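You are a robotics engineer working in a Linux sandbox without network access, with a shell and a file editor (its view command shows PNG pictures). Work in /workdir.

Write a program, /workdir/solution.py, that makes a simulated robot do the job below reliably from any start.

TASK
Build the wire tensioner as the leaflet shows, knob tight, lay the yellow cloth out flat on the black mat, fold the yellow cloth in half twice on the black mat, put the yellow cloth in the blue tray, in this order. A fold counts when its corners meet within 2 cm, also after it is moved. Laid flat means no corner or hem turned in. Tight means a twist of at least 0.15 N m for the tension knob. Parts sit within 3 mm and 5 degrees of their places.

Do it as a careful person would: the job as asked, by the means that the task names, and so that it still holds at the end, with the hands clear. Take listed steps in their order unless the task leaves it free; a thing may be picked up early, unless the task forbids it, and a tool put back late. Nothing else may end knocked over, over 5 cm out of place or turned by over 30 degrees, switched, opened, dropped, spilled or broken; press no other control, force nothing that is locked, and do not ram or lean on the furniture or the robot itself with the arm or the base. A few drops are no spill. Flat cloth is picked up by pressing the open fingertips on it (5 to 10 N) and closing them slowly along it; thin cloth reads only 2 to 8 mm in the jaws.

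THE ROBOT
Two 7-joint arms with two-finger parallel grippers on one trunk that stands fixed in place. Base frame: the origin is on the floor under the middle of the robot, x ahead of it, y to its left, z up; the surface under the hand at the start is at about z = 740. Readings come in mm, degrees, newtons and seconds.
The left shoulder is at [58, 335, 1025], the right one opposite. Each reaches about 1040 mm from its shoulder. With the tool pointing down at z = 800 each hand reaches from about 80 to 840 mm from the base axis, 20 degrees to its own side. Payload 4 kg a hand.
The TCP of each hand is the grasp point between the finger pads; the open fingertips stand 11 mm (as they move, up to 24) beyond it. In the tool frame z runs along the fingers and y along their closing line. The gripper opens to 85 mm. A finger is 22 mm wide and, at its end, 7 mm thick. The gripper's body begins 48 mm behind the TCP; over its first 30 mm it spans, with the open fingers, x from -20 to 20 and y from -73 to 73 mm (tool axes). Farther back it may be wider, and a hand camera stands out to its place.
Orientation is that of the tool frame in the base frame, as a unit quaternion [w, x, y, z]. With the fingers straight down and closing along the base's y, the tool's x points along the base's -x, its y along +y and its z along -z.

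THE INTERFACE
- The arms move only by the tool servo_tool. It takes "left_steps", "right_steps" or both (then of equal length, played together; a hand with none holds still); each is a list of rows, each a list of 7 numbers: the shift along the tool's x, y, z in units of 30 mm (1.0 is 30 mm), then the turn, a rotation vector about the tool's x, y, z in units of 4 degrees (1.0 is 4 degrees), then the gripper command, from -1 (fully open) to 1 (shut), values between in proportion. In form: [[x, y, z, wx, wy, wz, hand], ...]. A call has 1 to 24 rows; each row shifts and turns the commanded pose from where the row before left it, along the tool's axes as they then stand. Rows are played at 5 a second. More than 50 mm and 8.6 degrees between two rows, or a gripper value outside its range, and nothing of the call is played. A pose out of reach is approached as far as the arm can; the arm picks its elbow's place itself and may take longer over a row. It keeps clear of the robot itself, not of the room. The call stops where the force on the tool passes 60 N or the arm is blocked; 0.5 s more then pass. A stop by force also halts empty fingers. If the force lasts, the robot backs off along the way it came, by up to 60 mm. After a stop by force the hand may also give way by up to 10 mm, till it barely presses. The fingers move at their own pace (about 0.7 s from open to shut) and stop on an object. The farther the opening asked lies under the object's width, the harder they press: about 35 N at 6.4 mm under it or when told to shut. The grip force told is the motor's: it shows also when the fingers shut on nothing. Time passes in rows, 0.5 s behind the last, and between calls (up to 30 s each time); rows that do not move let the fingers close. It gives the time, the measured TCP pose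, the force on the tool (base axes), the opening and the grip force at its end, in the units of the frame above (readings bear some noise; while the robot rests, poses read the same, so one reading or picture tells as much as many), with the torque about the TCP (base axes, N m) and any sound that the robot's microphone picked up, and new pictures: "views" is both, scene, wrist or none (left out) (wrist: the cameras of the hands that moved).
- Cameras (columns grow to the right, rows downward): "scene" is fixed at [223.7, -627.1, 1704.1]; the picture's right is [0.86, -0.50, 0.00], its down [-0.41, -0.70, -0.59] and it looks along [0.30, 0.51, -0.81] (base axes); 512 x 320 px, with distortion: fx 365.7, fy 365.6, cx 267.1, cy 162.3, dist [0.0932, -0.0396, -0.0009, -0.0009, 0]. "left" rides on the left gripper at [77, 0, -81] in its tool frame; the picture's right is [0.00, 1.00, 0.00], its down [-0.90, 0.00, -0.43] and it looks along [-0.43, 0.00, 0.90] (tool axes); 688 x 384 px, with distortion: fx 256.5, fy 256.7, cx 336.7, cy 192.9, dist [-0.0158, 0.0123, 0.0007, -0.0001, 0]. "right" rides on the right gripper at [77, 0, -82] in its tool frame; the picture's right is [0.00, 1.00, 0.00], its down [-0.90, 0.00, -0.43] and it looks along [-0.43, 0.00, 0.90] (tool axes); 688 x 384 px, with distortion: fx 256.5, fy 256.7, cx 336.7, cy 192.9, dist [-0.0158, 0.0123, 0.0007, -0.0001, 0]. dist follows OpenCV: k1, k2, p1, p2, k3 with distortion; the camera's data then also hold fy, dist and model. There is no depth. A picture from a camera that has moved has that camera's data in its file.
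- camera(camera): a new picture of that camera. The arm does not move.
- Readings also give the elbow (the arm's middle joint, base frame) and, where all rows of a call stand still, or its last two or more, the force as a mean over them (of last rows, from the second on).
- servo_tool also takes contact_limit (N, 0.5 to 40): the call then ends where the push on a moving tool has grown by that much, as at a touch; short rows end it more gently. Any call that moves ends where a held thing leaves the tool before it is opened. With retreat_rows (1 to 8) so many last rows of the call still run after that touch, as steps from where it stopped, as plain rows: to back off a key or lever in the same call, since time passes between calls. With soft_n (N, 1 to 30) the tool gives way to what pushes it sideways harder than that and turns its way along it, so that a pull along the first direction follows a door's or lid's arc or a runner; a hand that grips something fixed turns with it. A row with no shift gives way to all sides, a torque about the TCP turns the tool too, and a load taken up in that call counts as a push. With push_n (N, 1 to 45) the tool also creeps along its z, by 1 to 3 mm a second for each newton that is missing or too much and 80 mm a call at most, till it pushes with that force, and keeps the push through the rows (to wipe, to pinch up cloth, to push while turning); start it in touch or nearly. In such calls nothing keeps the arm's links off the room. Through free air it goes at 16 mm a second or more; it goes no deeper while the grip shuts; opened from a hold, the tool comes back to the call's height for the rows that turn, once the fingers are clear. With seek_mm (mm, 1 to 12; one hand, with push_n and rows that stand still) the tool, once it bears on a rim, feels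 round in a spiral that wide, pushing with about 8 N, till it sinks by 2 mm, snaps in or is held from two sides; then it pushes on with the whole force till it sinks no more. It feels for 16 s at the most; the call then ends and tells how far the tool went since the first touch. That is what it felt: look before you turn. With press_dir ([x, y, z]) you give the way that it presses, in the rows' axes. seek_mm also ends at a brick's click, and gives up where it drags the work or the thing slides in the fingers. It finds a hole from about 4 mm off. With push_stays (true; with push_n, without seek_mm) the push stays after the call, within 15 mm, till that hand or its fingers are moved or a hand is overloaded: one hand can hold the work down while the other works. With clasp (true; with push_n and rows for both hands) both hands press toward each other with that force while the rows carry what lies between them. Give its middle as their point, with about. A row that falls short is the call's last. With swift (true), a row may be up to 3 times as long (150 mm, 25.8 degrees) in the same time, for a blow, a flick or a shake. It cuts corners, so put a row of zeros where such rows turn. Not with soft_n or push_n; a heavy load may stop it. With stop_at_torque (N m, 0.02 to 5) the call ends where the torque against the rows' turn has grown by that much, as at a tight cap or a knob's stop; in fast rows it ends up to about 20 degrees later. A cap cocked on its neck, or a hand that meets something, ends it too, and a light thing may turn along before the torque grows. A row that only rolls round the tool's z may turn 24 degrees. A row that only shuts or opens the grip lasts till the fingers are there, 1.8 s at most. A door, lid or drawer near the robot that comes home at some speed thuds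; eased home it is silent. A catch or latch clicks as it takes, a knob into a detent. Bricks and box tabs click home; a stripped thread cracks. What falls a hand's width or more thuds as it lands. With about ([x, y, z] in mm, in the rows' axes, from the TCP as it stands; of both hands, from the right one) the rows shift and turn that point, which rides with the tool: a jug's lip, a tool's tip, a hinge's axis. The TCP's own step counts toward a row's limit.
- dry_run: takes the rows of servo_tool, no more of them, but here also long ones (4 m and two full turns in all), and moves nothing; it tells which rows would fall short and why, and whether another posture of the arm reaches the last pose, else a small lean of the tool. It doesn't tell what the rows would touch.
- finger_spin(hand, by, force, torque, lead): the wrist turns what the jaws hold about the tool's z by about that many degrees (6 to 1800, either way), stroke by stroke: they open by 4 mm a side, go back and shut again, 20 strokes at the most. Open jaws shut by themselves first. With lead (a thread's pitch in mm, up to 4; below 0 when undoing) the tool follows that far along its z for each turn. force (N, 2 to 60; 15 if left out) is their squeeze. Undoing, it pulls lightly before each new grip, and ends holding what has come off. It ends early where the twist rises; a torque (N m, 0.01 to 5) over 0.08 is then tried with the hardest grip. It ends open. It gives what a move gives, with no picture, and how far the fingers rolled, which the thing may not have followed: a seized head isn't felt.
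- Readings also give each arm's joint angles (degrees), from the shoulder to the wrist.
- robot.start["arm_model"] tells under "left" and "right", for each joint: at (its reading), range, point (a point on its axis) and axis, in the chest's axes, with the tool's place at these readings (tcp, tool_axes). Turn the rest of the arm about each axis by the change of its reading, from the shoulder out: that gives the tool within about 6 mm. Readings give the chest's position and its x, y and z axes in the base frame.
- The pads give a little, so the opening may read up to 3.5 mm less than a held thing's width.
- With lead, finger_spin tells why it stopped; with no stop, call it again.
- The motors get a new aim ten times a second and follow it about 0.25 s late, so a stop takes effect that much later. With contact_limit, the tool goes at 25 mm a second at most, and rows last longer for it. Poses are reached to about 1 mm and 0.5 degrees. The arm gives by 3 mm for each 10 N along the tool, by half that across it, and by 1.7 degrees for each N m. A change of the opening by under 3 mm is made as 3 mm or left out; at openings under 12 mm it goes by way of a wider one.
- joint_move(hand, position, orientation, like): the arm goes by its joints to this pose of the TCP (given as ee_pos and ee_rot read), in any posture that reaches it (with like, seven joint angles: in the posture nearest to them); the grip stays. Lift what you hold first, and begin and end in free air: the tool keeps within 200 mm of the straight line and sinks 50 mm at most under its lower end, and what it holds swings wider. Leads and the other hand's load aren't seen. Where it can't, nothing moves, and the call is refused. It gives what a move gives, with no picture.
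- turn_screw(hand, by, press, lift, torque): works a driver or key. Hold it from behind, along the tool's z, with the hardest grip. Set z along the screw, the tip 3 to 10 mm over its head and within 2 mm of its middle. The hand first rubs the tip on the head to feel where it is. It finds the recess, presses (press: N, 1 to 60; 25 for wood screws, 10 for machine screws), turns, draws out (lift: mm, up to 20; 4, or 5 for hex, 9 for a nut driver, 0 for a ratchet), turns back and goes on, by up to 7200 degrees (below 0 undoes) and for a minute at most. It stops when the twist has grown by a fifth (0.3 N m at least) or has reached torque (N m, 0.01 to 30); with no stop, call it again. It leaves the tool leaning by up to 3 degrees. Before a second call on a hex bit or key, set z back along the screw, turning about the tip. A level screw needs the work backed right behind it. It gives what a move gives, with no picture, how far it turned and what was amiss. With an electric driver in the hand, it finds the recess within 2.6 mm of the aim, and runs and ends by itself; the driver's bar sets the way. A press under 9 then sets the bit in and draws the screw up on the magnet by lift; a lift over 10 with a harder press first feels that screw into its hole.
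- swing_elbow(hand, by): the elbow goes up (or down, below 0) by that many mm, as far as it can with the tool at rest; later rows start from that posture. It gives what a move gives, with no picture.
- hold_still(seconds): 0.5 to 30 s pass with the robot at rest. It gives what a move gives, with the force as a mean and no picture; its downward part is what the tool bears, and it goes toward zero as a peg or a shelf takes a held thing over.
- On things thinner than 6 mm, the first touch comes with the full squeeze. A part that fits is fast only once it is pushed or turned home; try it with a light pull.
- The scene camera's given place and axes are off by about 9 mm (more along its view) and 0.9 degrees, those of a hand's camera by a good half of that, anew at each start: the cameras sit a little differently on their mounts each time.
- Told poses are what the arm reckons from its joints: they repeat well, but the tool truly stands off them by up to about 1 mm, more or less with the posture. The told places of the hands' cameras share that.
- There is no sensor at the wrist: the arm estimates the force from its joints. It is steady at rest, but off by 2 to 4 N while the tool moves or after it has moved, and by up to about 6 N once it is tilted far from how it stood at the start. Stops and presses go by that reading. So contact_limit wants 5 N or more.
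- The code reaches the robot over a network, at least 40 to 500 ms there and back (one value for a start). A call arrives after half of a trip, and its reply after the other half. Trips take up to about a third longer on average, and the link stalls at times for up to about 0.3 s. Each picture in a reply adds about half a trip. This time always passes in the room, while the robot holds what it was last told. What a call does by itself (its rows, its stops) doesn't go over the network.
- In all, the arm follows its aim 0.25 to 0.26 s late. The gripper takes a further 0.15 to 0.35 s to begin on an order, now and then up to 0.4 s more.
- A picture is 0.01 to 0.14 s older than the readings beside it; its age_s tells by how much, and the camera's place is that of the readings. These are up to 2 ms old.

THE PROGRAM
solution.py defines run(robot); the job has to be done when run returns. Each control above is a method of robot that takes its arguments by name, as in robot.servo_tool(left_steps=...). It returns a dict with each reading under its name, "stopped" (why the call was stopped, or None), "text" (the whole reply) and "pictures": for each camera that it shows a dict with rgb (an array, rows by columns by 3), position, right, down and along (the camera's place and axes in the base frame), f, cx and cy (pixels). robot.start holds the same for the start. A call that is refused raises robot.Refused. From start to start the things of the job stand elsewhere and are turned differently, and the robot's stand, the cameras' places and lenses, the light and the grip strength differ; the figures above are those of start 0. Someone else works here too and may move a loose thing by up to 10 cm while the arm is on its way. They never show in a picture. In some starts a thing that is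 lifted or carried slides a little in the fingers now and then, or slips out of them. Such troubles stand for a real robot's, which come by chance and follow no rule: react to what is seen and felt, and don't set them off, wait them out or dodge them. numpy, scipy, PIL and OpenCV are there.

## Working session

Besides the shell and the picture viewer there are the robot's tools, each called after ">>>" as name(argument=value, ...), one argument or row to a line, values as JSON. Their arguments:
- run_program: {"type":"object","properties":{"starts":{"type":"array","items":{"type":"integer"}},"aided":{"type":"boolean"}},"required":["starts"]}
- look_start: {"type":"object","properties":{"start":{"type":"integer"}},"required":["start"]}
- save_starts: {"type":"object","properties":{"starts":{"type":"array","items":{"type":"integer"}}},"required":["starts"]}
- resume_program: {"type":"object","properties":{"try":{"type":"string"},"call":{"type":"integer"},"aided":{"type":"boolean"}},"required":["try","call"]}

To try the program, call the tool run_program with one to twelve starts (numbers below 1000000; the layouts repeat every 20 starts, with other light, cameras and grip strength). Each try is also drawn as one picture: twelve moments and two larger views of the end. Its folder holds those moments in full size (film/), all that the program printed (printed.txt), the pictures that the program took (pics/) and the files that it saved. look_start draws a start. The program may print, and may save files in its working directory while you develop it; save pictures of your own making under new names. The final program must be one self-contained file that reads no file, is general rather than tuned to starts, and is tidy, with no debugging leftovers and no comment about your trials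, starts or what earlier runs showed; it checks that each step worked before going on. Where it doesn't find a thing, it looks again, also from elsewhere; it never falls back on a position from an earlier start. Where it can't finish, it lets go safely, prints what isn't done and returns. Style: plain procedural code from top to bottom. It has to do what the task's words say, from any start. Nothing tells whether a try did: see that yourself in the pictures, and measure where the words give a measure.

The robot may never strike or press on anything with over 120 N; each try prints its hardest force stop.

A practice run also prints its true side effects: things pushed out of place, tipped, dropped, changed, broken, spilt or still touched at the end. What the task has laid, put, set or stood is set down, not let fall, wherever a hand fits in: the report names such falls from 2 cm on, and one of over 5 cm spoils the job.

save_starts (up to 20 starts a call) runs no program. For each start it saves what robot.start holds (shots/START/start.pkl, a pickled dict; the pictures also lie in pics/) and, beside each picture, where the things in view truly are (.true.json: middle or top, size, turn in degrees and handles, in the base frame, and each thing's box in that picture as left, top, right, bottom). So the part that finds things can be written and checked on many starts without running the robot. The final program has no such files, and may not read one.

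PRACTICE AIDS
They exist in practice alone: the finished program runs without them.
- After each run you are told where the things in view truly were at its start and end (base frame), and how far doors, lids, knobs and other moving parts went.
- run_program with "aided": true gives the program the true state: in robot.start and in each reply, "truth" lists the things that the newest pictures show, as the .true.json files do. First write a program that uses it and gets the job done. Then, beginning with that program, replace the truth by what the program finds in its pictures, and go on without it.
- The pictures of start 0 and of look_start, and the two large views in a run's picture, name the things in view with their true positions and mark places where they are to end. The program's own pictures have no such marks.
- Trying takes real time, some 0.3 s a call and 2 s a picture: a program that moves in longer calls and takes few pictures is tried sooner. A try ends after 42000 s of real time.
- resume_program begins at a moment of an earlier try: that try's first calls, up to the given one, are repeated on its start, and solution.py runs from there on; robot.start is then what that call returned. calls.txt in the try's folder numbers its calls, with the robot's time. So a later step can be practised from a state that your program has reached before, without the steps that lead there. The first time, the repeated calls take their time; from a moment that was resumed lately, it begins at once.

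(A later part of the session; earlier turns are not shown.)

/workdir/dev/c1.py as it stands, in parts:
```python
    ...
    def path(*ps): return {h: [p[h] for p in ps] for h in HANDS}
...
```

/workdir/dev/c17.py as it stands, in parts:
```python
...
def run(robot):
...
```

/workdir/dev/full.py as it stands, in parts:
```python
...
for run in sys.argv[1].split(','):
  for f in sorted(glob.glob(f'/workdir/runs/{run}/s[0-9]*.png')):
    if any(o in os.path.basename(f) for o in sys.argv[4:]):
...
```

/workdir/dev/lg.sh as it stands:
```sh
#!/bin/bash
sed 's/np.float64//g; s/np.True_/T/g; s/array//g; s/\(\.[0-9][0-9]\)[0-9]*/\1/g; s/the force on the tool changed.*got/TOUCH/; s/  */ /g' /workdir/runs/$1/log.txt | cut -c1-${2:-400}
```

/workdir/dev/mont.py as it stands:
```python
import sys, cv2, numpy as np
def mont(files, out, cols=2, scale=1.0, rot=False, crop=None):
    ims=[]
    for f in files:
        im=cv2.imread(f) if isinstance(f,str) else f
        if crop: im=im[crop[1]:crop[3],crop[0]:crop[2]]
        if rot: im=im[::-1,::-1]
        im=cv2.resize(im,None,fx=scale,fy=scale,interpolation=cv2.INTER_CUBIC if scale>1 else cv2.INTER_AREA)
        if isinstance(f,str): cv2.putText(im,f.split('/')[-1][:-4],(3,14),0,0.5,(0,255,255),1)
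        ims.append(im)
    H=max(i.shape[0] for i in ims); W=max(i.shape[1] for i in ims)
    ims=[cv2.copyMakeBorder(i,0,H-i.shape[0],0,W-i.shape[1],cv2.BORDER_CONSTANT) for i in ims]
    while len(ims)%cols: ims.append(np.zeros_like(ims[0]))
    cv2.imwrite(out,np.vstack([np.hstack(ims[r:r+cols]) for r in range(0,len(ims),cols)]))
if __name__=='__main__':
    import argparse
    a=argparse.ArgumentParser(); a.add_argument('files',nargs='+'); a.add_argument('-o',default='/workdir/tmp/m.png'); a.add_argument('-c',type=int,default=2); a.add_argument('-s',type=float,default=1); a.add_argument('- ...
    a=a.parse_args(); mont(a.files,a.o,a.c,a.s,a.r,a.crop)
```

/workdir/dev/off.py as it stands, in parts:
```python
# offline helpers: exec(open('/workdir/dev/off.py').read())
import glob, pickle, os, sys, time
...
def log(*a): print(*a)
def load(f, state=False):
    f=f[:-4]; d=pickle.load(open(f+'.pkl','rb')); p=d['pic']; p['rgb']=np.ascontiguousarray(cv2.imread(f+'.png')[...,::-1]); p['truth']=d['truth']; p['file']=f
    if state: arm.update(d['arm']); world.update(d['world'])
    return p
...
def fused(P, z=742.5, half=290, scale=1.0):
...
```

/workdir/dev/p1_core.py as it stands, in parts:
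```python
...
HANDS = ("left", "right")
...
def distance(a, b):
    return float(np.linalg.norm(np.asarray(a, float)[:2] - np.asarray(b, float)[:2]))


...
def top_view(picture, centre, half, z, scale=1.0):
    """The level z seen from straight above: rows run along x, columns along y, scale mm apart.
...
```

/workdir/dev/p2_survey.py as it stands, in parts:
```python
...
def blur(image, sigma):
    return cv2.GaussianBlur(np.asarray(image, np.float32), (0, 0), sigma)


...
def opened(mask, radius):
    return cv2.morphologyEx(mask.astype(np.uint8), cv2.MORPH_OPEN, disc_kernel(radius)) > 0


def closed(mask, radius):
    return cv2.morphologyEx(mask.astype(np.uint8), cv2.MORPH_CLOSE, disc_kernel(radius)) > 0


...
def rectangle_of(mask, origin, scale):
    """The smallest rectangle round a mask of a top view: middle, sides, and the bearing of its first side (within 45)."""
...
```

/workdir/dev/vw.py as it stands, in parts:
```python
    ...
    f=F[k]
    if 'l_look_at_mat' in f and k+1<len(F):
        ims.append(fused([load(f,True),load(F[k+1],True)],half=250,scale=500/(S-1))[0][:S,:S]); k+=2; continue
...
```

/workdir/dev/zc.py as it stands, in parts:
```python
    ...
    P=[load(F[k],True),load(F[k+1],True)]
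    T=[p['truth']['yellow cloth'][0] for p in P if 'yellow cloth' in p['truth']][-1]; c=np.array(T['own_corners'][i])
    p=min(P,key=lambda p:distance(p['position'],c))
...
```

View /workdir/tmp/m.png

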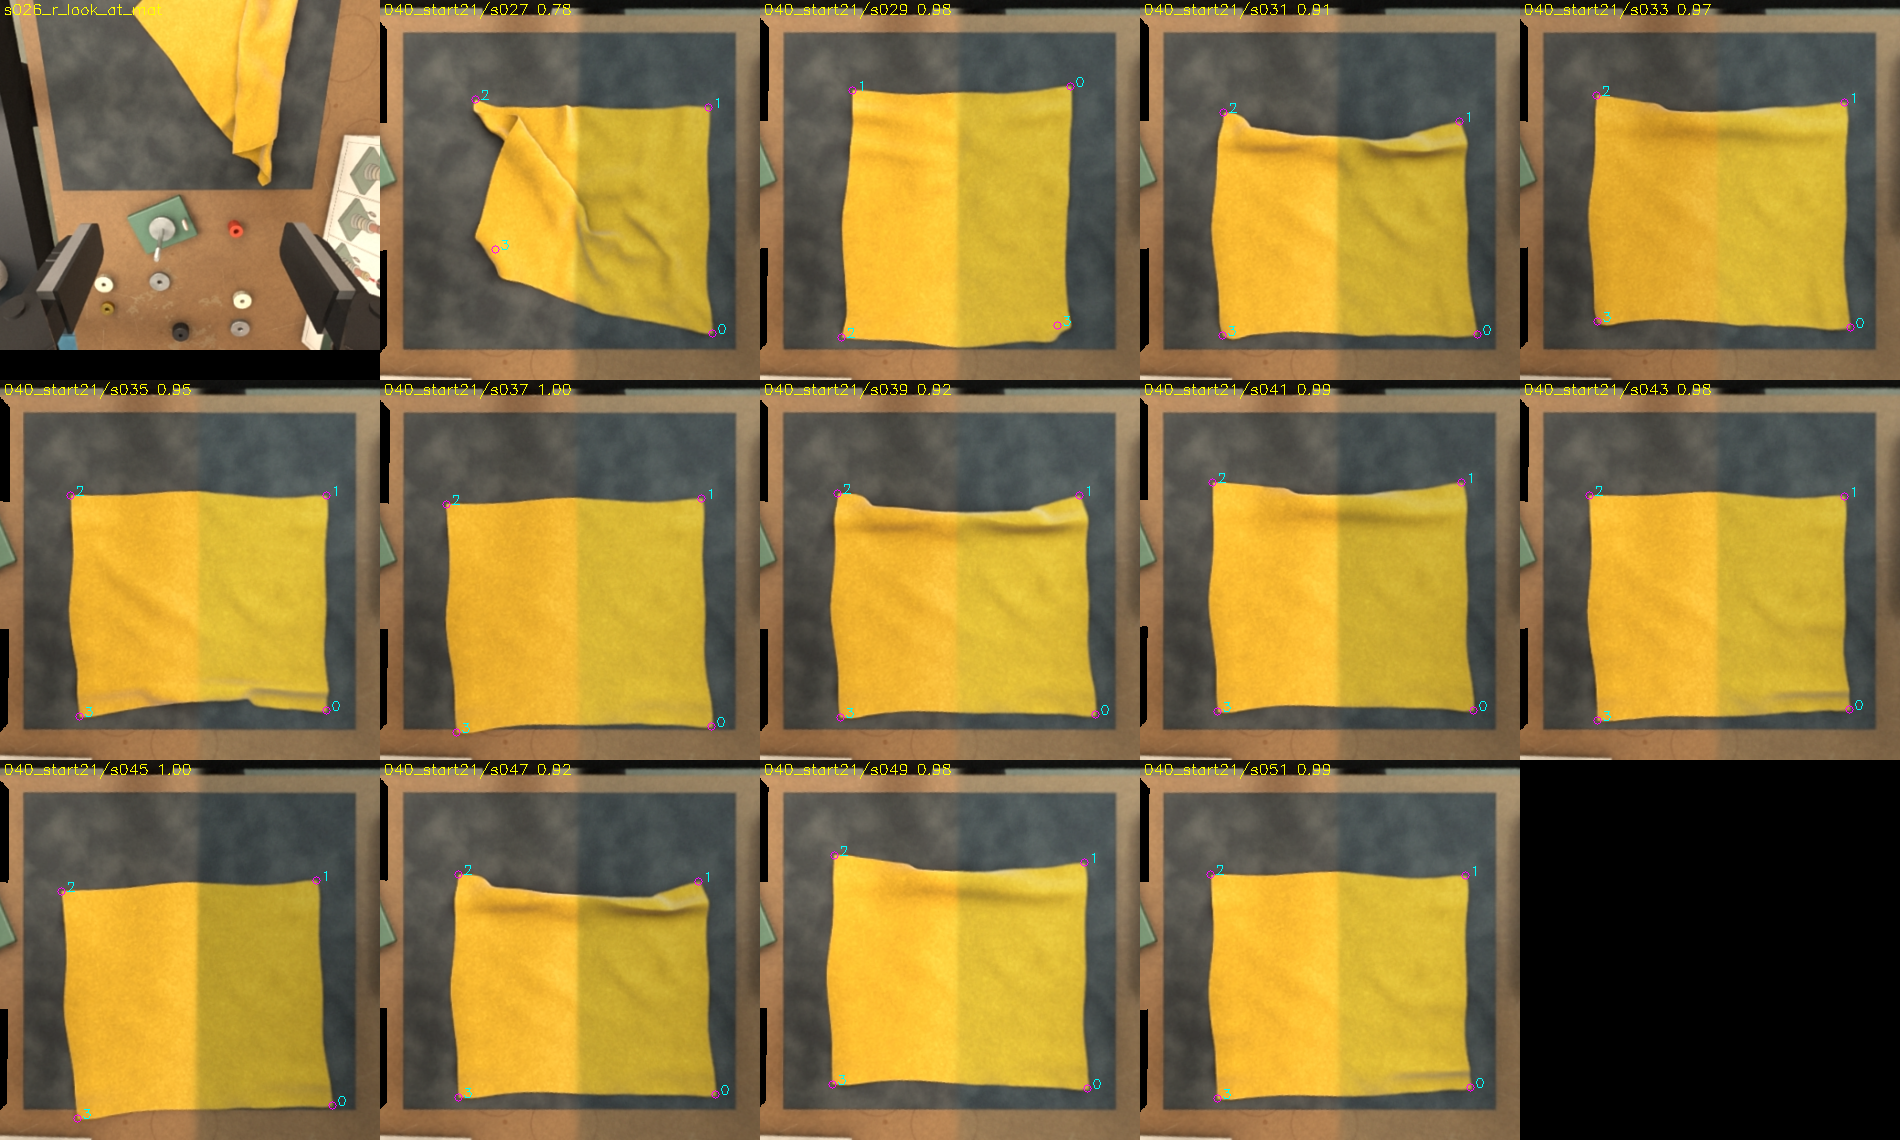

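```bash
cd /workdir/dev && cat > vw2.py <<'EOF'
# vw2.py cols size RUN:first-last[:filter] ...
exec(open('/workdir/dev/off.py').read())
cols=int(sys.argv[1]); S=int(sys.argv[2]); ims=[]
for spec in sys.argv[3:]:
  run,rng,*only=spec.split(':'); a,b=map(int,rng.split('-'))
  F=[f for f in sorted(glob.glob(f'/workdir/runs/{run}/s[0-9]*.png')) if a<=int(os.path.basename(f)[1:4])<=b and (not only or any(o in os.path.basename(f) for o in only))]
  k=0
  while k<len(F):
    f=F[k]
    if 'l_look_at_mat' in f and k+1<len(F):
        ims.append(fused([load(f,True),load(F[k+1],True)],half=250,scale=500/(S-1))[0][:S,:S]); k+=2; continue
    im=cv2.imread(f); h,w=im.shape[:2]; im=cv2.resize(im[:,(w-h)//2:(w+h)//2],(S,S),interpolation=cv2.INTER_AREA)
    cv2.putText(im,run.split('start')[-1]+' '+os.path.basename(f)[:-4],(3,14),0,0.5,(0,255,255),1); ims.append(im); k+=1
mont(ims,'/workdir/tmp/m.png',cols)
EOF
python3 vw2.py 6 320 040_start23:31-35 040_start32:39-42 040_start22:31-33 040_start28:49-51 040_start20:39-49 040_start34:37-46:under:shut:r_end:look_at_mat:tray
```

```text
(no output)
```

View /workdir/tmp/m.png

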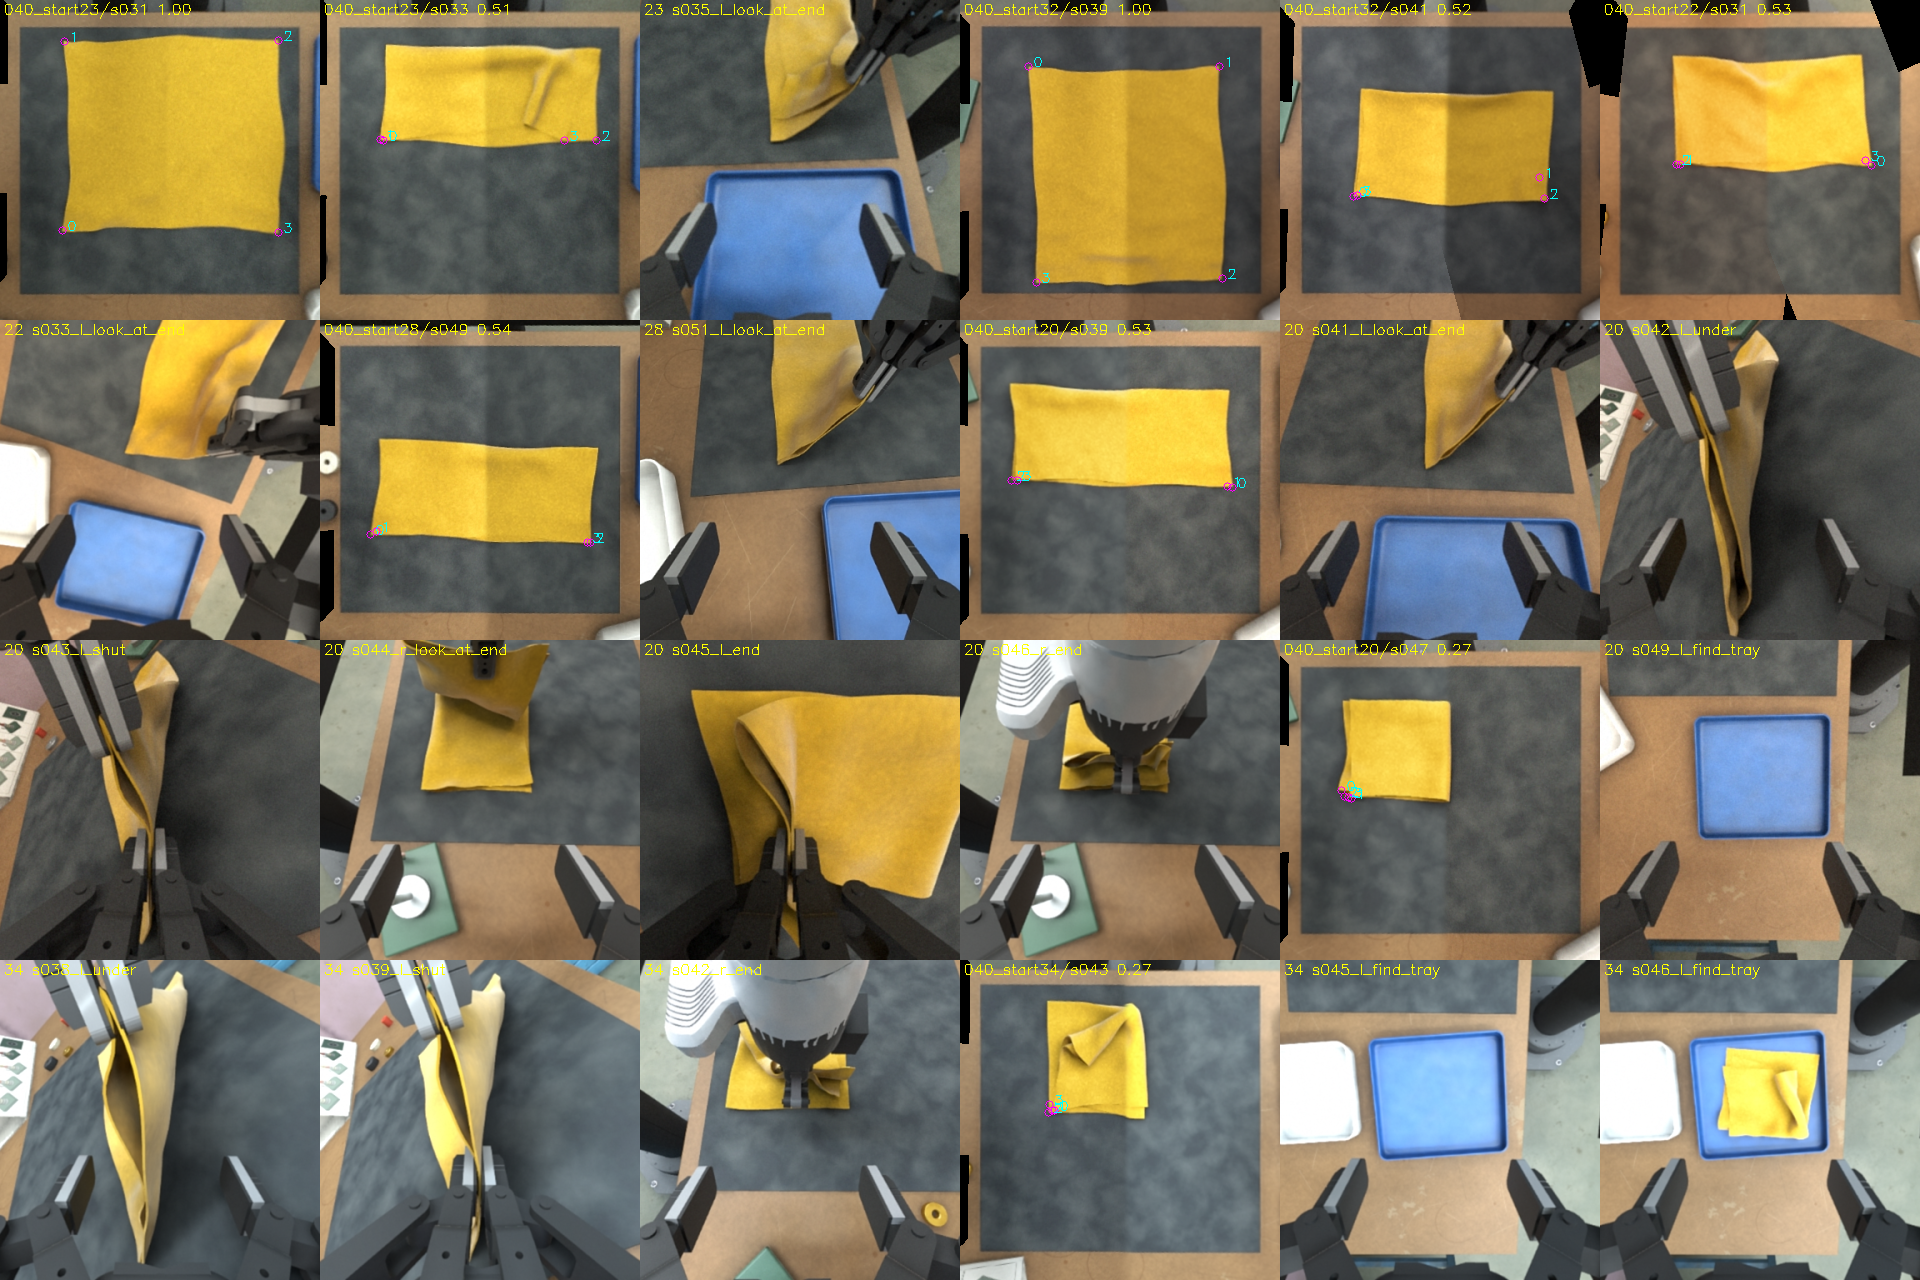

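```bash
cd /workdir/dev && for s in 22 32 23; do echo == $s; tail -9 ../runs/040_start$s/calls.txt | cut -c1-260; done; python3 - <<'EOF'
exec(open('/workdir/dev/off.py').read())
import pickle
for f in ['040_start22/s033','040_start20/s041','040_start28/s051','040_start34/s037','040_start23/s035']:
    d=pickle.load(open(glob.glob('/workdir/runs/'+f+'*.pkl')[0],'rb'))
    for h in HANDS: print(f,h,d['arm'][h]['pose'].round(),d['arm'][h]['joints'].round())
for f in sorted(glob.glob('/workdir/runs/040_start20/s0*tray.png'))[:2]+sorted(glob.glob('/workdir/runs/040_start34/s0*tray.png'))[:1]:
    p=load(f,True); rgb=p['rgb']; print(f, rgb[140,360], rgb[92,360], rgb[250,360], rgb[30,360])
    xy=p['position'][:2]; rgb, valid, origin = top_view(p, xy, 360, 765, 2.0)
    red, green, blue = np.moveaxis(np.log(blur(rgb, 0.8) + 4), -1, 0)
    labels, count = ndimage.label(closed(opened(valid & (blue - red > 0.55) & (blue - green > 0.25), 1), 3))
    print([rectangle_of(labels == l, origin, 2.0) for l in range(1,count+1) if (labels==l).sum()>500], np.percentile((blue-red)[170:190,170:190],[5,50]), np.percentile((blue-green)[170:190,170:190],[5,50]))
EOF
./lg.sh 040_start20 | grep tray
```

```text
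== 22
131 308.5 s servo_tool
132 309.2 s servo_tool
133 313.5 s servo_tool
134 316.1 s servo_tool
135 317.3 s servo_tool
136 318.0 s servo_tool
137 318.8 s servo_tool
138 319.6 s servo_tool
139 320.4 s servo_tool
== 32
169 430.3 s servo_tool
170 431.1 s servo_tool
171 431.9 s servo_tool
172 432.8 s servo_tool
173 434.8 s servo_tool
174 435.6 s servo_tool
175 436.4 s servo_tool
176 437.2 s servo_tool
177 438.1 s servo_tool
== 23
129 350.5 s servo_tool
130 350.7 s camera
131 353.6 s servo_tool
132 356.0 s servo_tool
133 360.9 s servo_tool
134 365.8 s servo_tool
135 367.5 s servo_tool
136 368.8 s servo_tool
137 369.7 s servo_tool
040_start22/s033 left [ 493.  249. 1001.  109.  -11.   -4.] [ -29.   80. -131.   95. -106. -117.  175.]
040_start22/s033 right [ 430.  181.  875. -265.   22.  -23.] [  75.   38.   26.  100.  -30.   16. -116.]
040_start20/s041 left [520. 402. 899.  92. -45.  -2.] [-20.  46.  22.  86. -49.  88. 148.]
040_start20/s041 right [ 444.  240.  860. -268.   21.  -24.] [  74.   45.   22.   87.  -13.   20. -139.]
040_start28/s051 left [524. 352. 899.  86. -45.   4.] [-13.  47.  24.  86. -50.  89. 148.]
040_start28/s051 right [ 435.  199.  858. -275.   18.  -26.] [  86.   46.   40.   95.  -41.   21. -122.]
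040_start34/s037 left [549. 297. 899.  94. -45.  -3.] [-26.  43.  -7.  91. -42.  68. 130.]
040_start34/s037 right [ 468.  132.  872. -267.   22.  -24.] [ 66.  36.  23. 104. -42.  13. -99.]
040_start23/s035 left [539. 362. 897.  87. -45.   2.] [-23.  46.   7.  83. -42.  82. 140.]
040_start23/s035 right [ 457.  205.  854. -272.   19.  -25.] [  80.   47.   37.   92.  -40.   22. -118.]
/workdir/runs/040_start20/s049_l_find_tray.png [132 172 236] [ 56  95 156] [174 136 103] [101 101  97]
[{'middle': array([469.32, 469.97]), 'sides': array([237.79, 217.75]), 'yaw': 1.1691392660140991}] [0.57 0.61] [0.3  0.32]
/workdir/runs/040_start20/s050_l_find_tray.png [236 191  60] [ 43  71 112] [153 116  87] [90 91 89]
[{'middle': array([382.73, 426.61]), 'sides': array([117.05, 241.6 ]), 'yaw': 36.968345642089844}, {'middle': array([496.23, 470.19]), 'sides': array([183.7 , 218.37]), 'yaw': 1.6365771293640137}] [-1.49 -1.44] [-1.24 -1.2 ]
/workdir/runs/040_start34/s045_l_find_tray.png [146 205 255] [ 55 113 203] [196 171 142] [111 125 131]
[{'middle': array([527.13, 374.17]), 'sides': array([239.37, 219.32]), 'yaw': 4.513988018035889}] [0.56 0.58] [0.21 0.22]
[438|1269|s49] tray {'middle': ([469.3, 470.2]), 'sides': ([237.5, 217.2]), 'yaw': 1.25}
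[464|1335|s50] tray None
[466|1337|s51] tray {'middle': ([469.6, 470.4]), 'sides': ([238.9, 217.6]), 'yaw': 1.28}
[468|1339|s52] tray None
[469|1340|s53] tray {'middle': ([468.8, 469.4]), 'sides': ([236.8, 218.9]), 'yaw': 1.33}
[472|1342|s54] tray None
[474|1343|s55] tray None
[479|1347|s56] tray None
[479|1347|s56] TROUBLE the blue tray was not found
```

```bash
cd /workdir/dev && python3 vw2.py 7 275 040_start27:25-52 040_start24:25-34 040_start24:45-52 040_start26:25-32 040_start26:45-52 040_start25:27-30 040_start25:45-52
```

```text
(no output)
```

View /workdir/tmp/m.png

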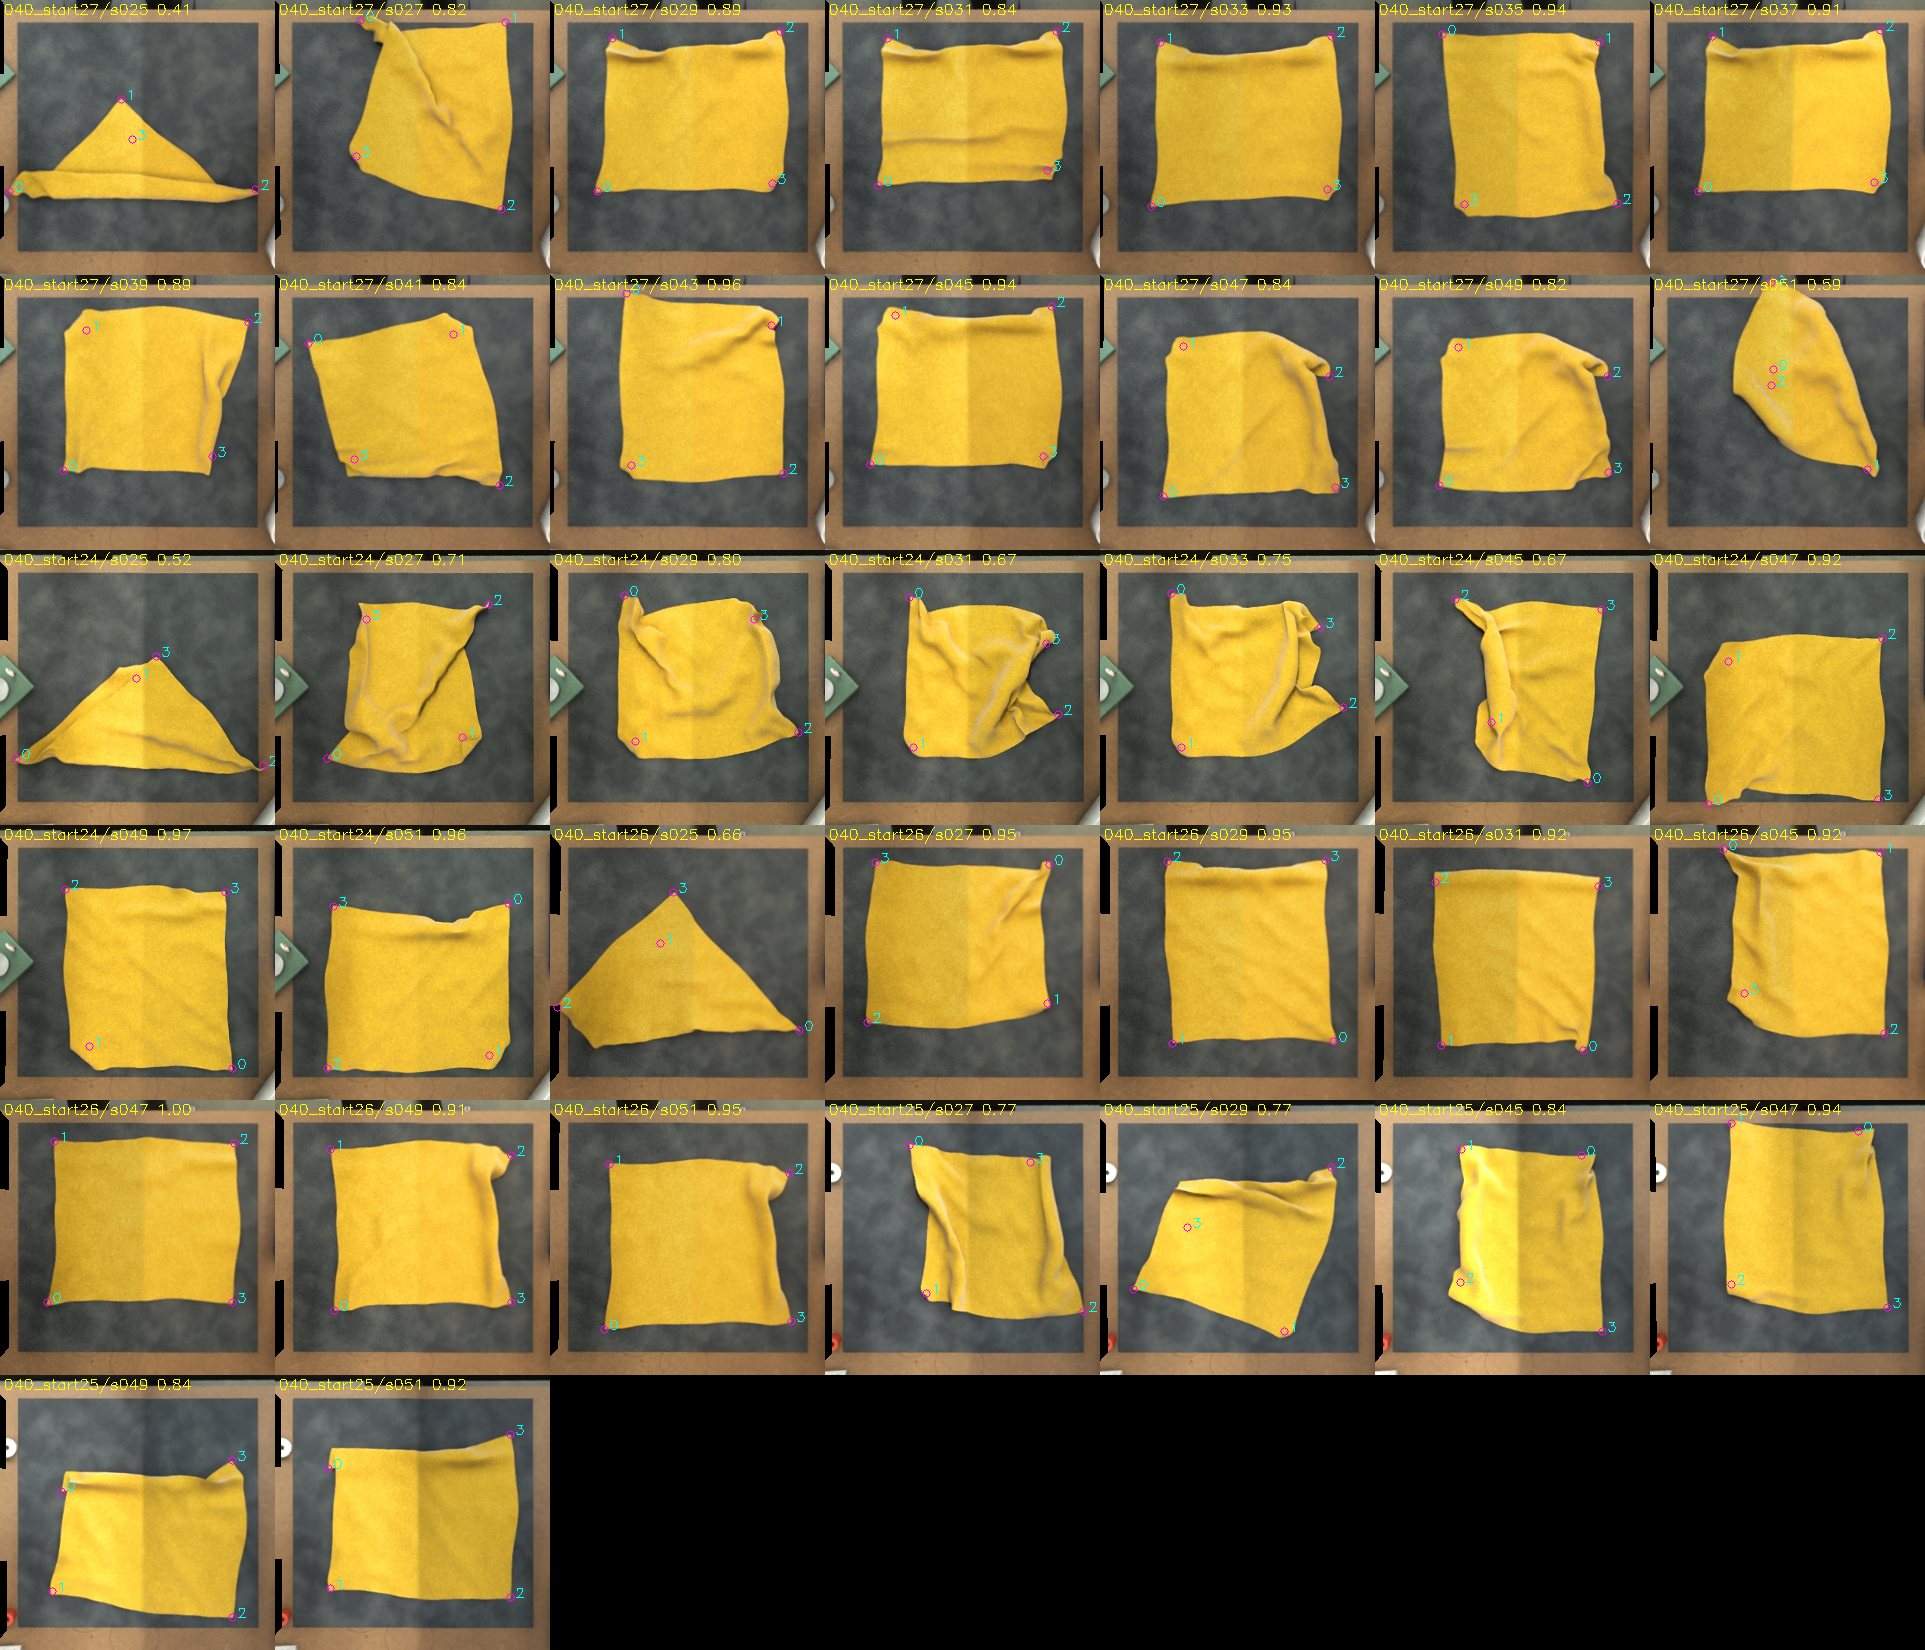

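```bash
cd /workdir/dev && cat zc.py; ./lg.sh 040_start24 | grep VIEW | tail -3 | cut -c1-140;  ./lg.sh 025_start1 | grep -E "VIEW|hang" | tail -14 | head -9| cut -c1-140; python3 - <<'EOF'
exec(open('/workdir/dev/off.py').read())
import pickle
ims=[]
for run,s,k in (('040_start24',47,1),('040_start24',49,1),('040_start24',51,1),('040_start27',29,3),('040_start27',33,3),('040_start27',43,3),('040_start27',45,1),('040_start21',29,3)):
    best=None
    for n in (s,s+1):
        f=glob.glob(f'/workdir/runs/{run}/s{n:03d}*.png')[0]; p=load(f,True); d=pickle.load(open(f[:-4]+'.pkl','rb'))
        c=np.array(d['truth']['yellow cloth'][0]['own_corners'])[k]
        dist=distance(p['position'],c)
        if best is None or dist<best[0]: best=(dist,p,c)
    _,p,c=best; rgb,_,_=top_view(p,c[:2],50,744,0.3); im=np.uint8(np.clip(rgb[...,::-1],0,255)).copy(); cv2.circle(im,(167,167),4,(255,0,255),1); cv2.putText(im,f'{run} {s} z{c[2]:.0f}',(3,14),0,0.5,(0,255,255),1); ims.append(im)
mont(ims,'/workdir/tmp/m.png',4)
EOF
```

```text
# zc.py RUN first last corners: zoom on true corners in overview pictures
exec(open('/workdir/dev/off.py').read())
run=sys.argv[1]; a,b=int(sys.argv[2]),int(sys.argv[3]); ids=[int(c) for c in sys.argv[4]]
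F=[f for f in sorted(glob.glob(f'/workdir/runs/{run}/s[0-9]*look_at_mat.png')) if a<=int(os.path.basename(f)[1:4])<=b]
ims=[]
for i in ids:
  for k in range(0,len(F)-1,2):
    P=[load(F[k],True),load(F[k+1],True)]
    T=[p['truth']['yellow cloth'][0] for p in P if 'yellow cloth' in p['truth']][-1]; c=np.array(T['own_corners'][i])
    p=min(P,key=lambda p:distance(p['position'],c))
    rgb,v,o=top_view(p,c[:2],60,743,0.5); im=bgr(rgb); cv2.circle(im,(120,120),3,(255,0,255),1)
    cv2.putText(im,'%s c%d z%.0f'%(os.path.basename(F[k])[:4],i,c[2]),(3,14),0,0.5,(255,255,0),1); ims.append(im)
mont(ims,'/workdir/tmp/m.png',min(8,len(F)//2))
[602|1703|s48] VIEW [[659, -45, 744], [398, -8, 748], [355, 272, 751], [649, 265, 749]] 0.92 759.0 [85.2, 85.2]
[639|1782|s50] VIEW [[639, 272, 746], [598, 12, 748], [311, -32, 745], [317, 259, 747]] 0.97 755.0 [85.2, 85.2]
[675|1870|s52] VIEW [[338, 275, 745], [614, 239, 743], [639, -56, 747], [343, -45, 749]] 0.96 766.0 [85.2, 85.2]
[356|859|s39] hang [[271, 264, 1020], [305, 32, 863], [273, -129, 1007], [275, 42, 789]] 0.19 1021.0 [2.9, 4.0]
[368|898|s41] VIEW [[607, 265, 749], [459, 35, 743], [545, -171, 754], [370, 44, 756]] 0.56 775.0 [85.1, 85.1]
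[387|940|s42] hang [[703, 208, 818], [712, -63, 841], [699, -17, 1080], [696, 166, 1089]] 0.19 1123.0 [2.9, 2.5]
[402|982|s44] VIEW [[622, 231, 749], [614, -58, 753], [303, -80, 743], [300, 211, 746]] 0.93 764.0 [85.1, 84.7]
[422|1032|s45] hang [[691, 184, 1036], [758, 211, 824], [709, -94, 799], [700, -50, 1034]] 0.21 1066.0 [2.9, 2.9]
[438|1069|s47] VIEW [[344, 223, 746], [633, 216, 754], [640, -113, 743], [348, -90, 744]] 0.95 761.0 [85.1, 85.1]
[454|1103|s48] hang [[287, 240, 786], [300, 181, 1041], [291, -45, 1030], [290, -73, 794]] 0.2 1062.0 [2.9, 2.9]
[468|1134|s50] VIEW [[350, 254, 749], [630, 235, 752], [629, -100, 743], [389, -37, 743]] 0.94 762.0 [85.1, 85.1]
[495|1189|s51] hang [[244, 161, 1082], [239, -33, 1081], [229, -50, 797], [229, 176, 828]] 0.18 1112.0 [2.5, 2.1]
```

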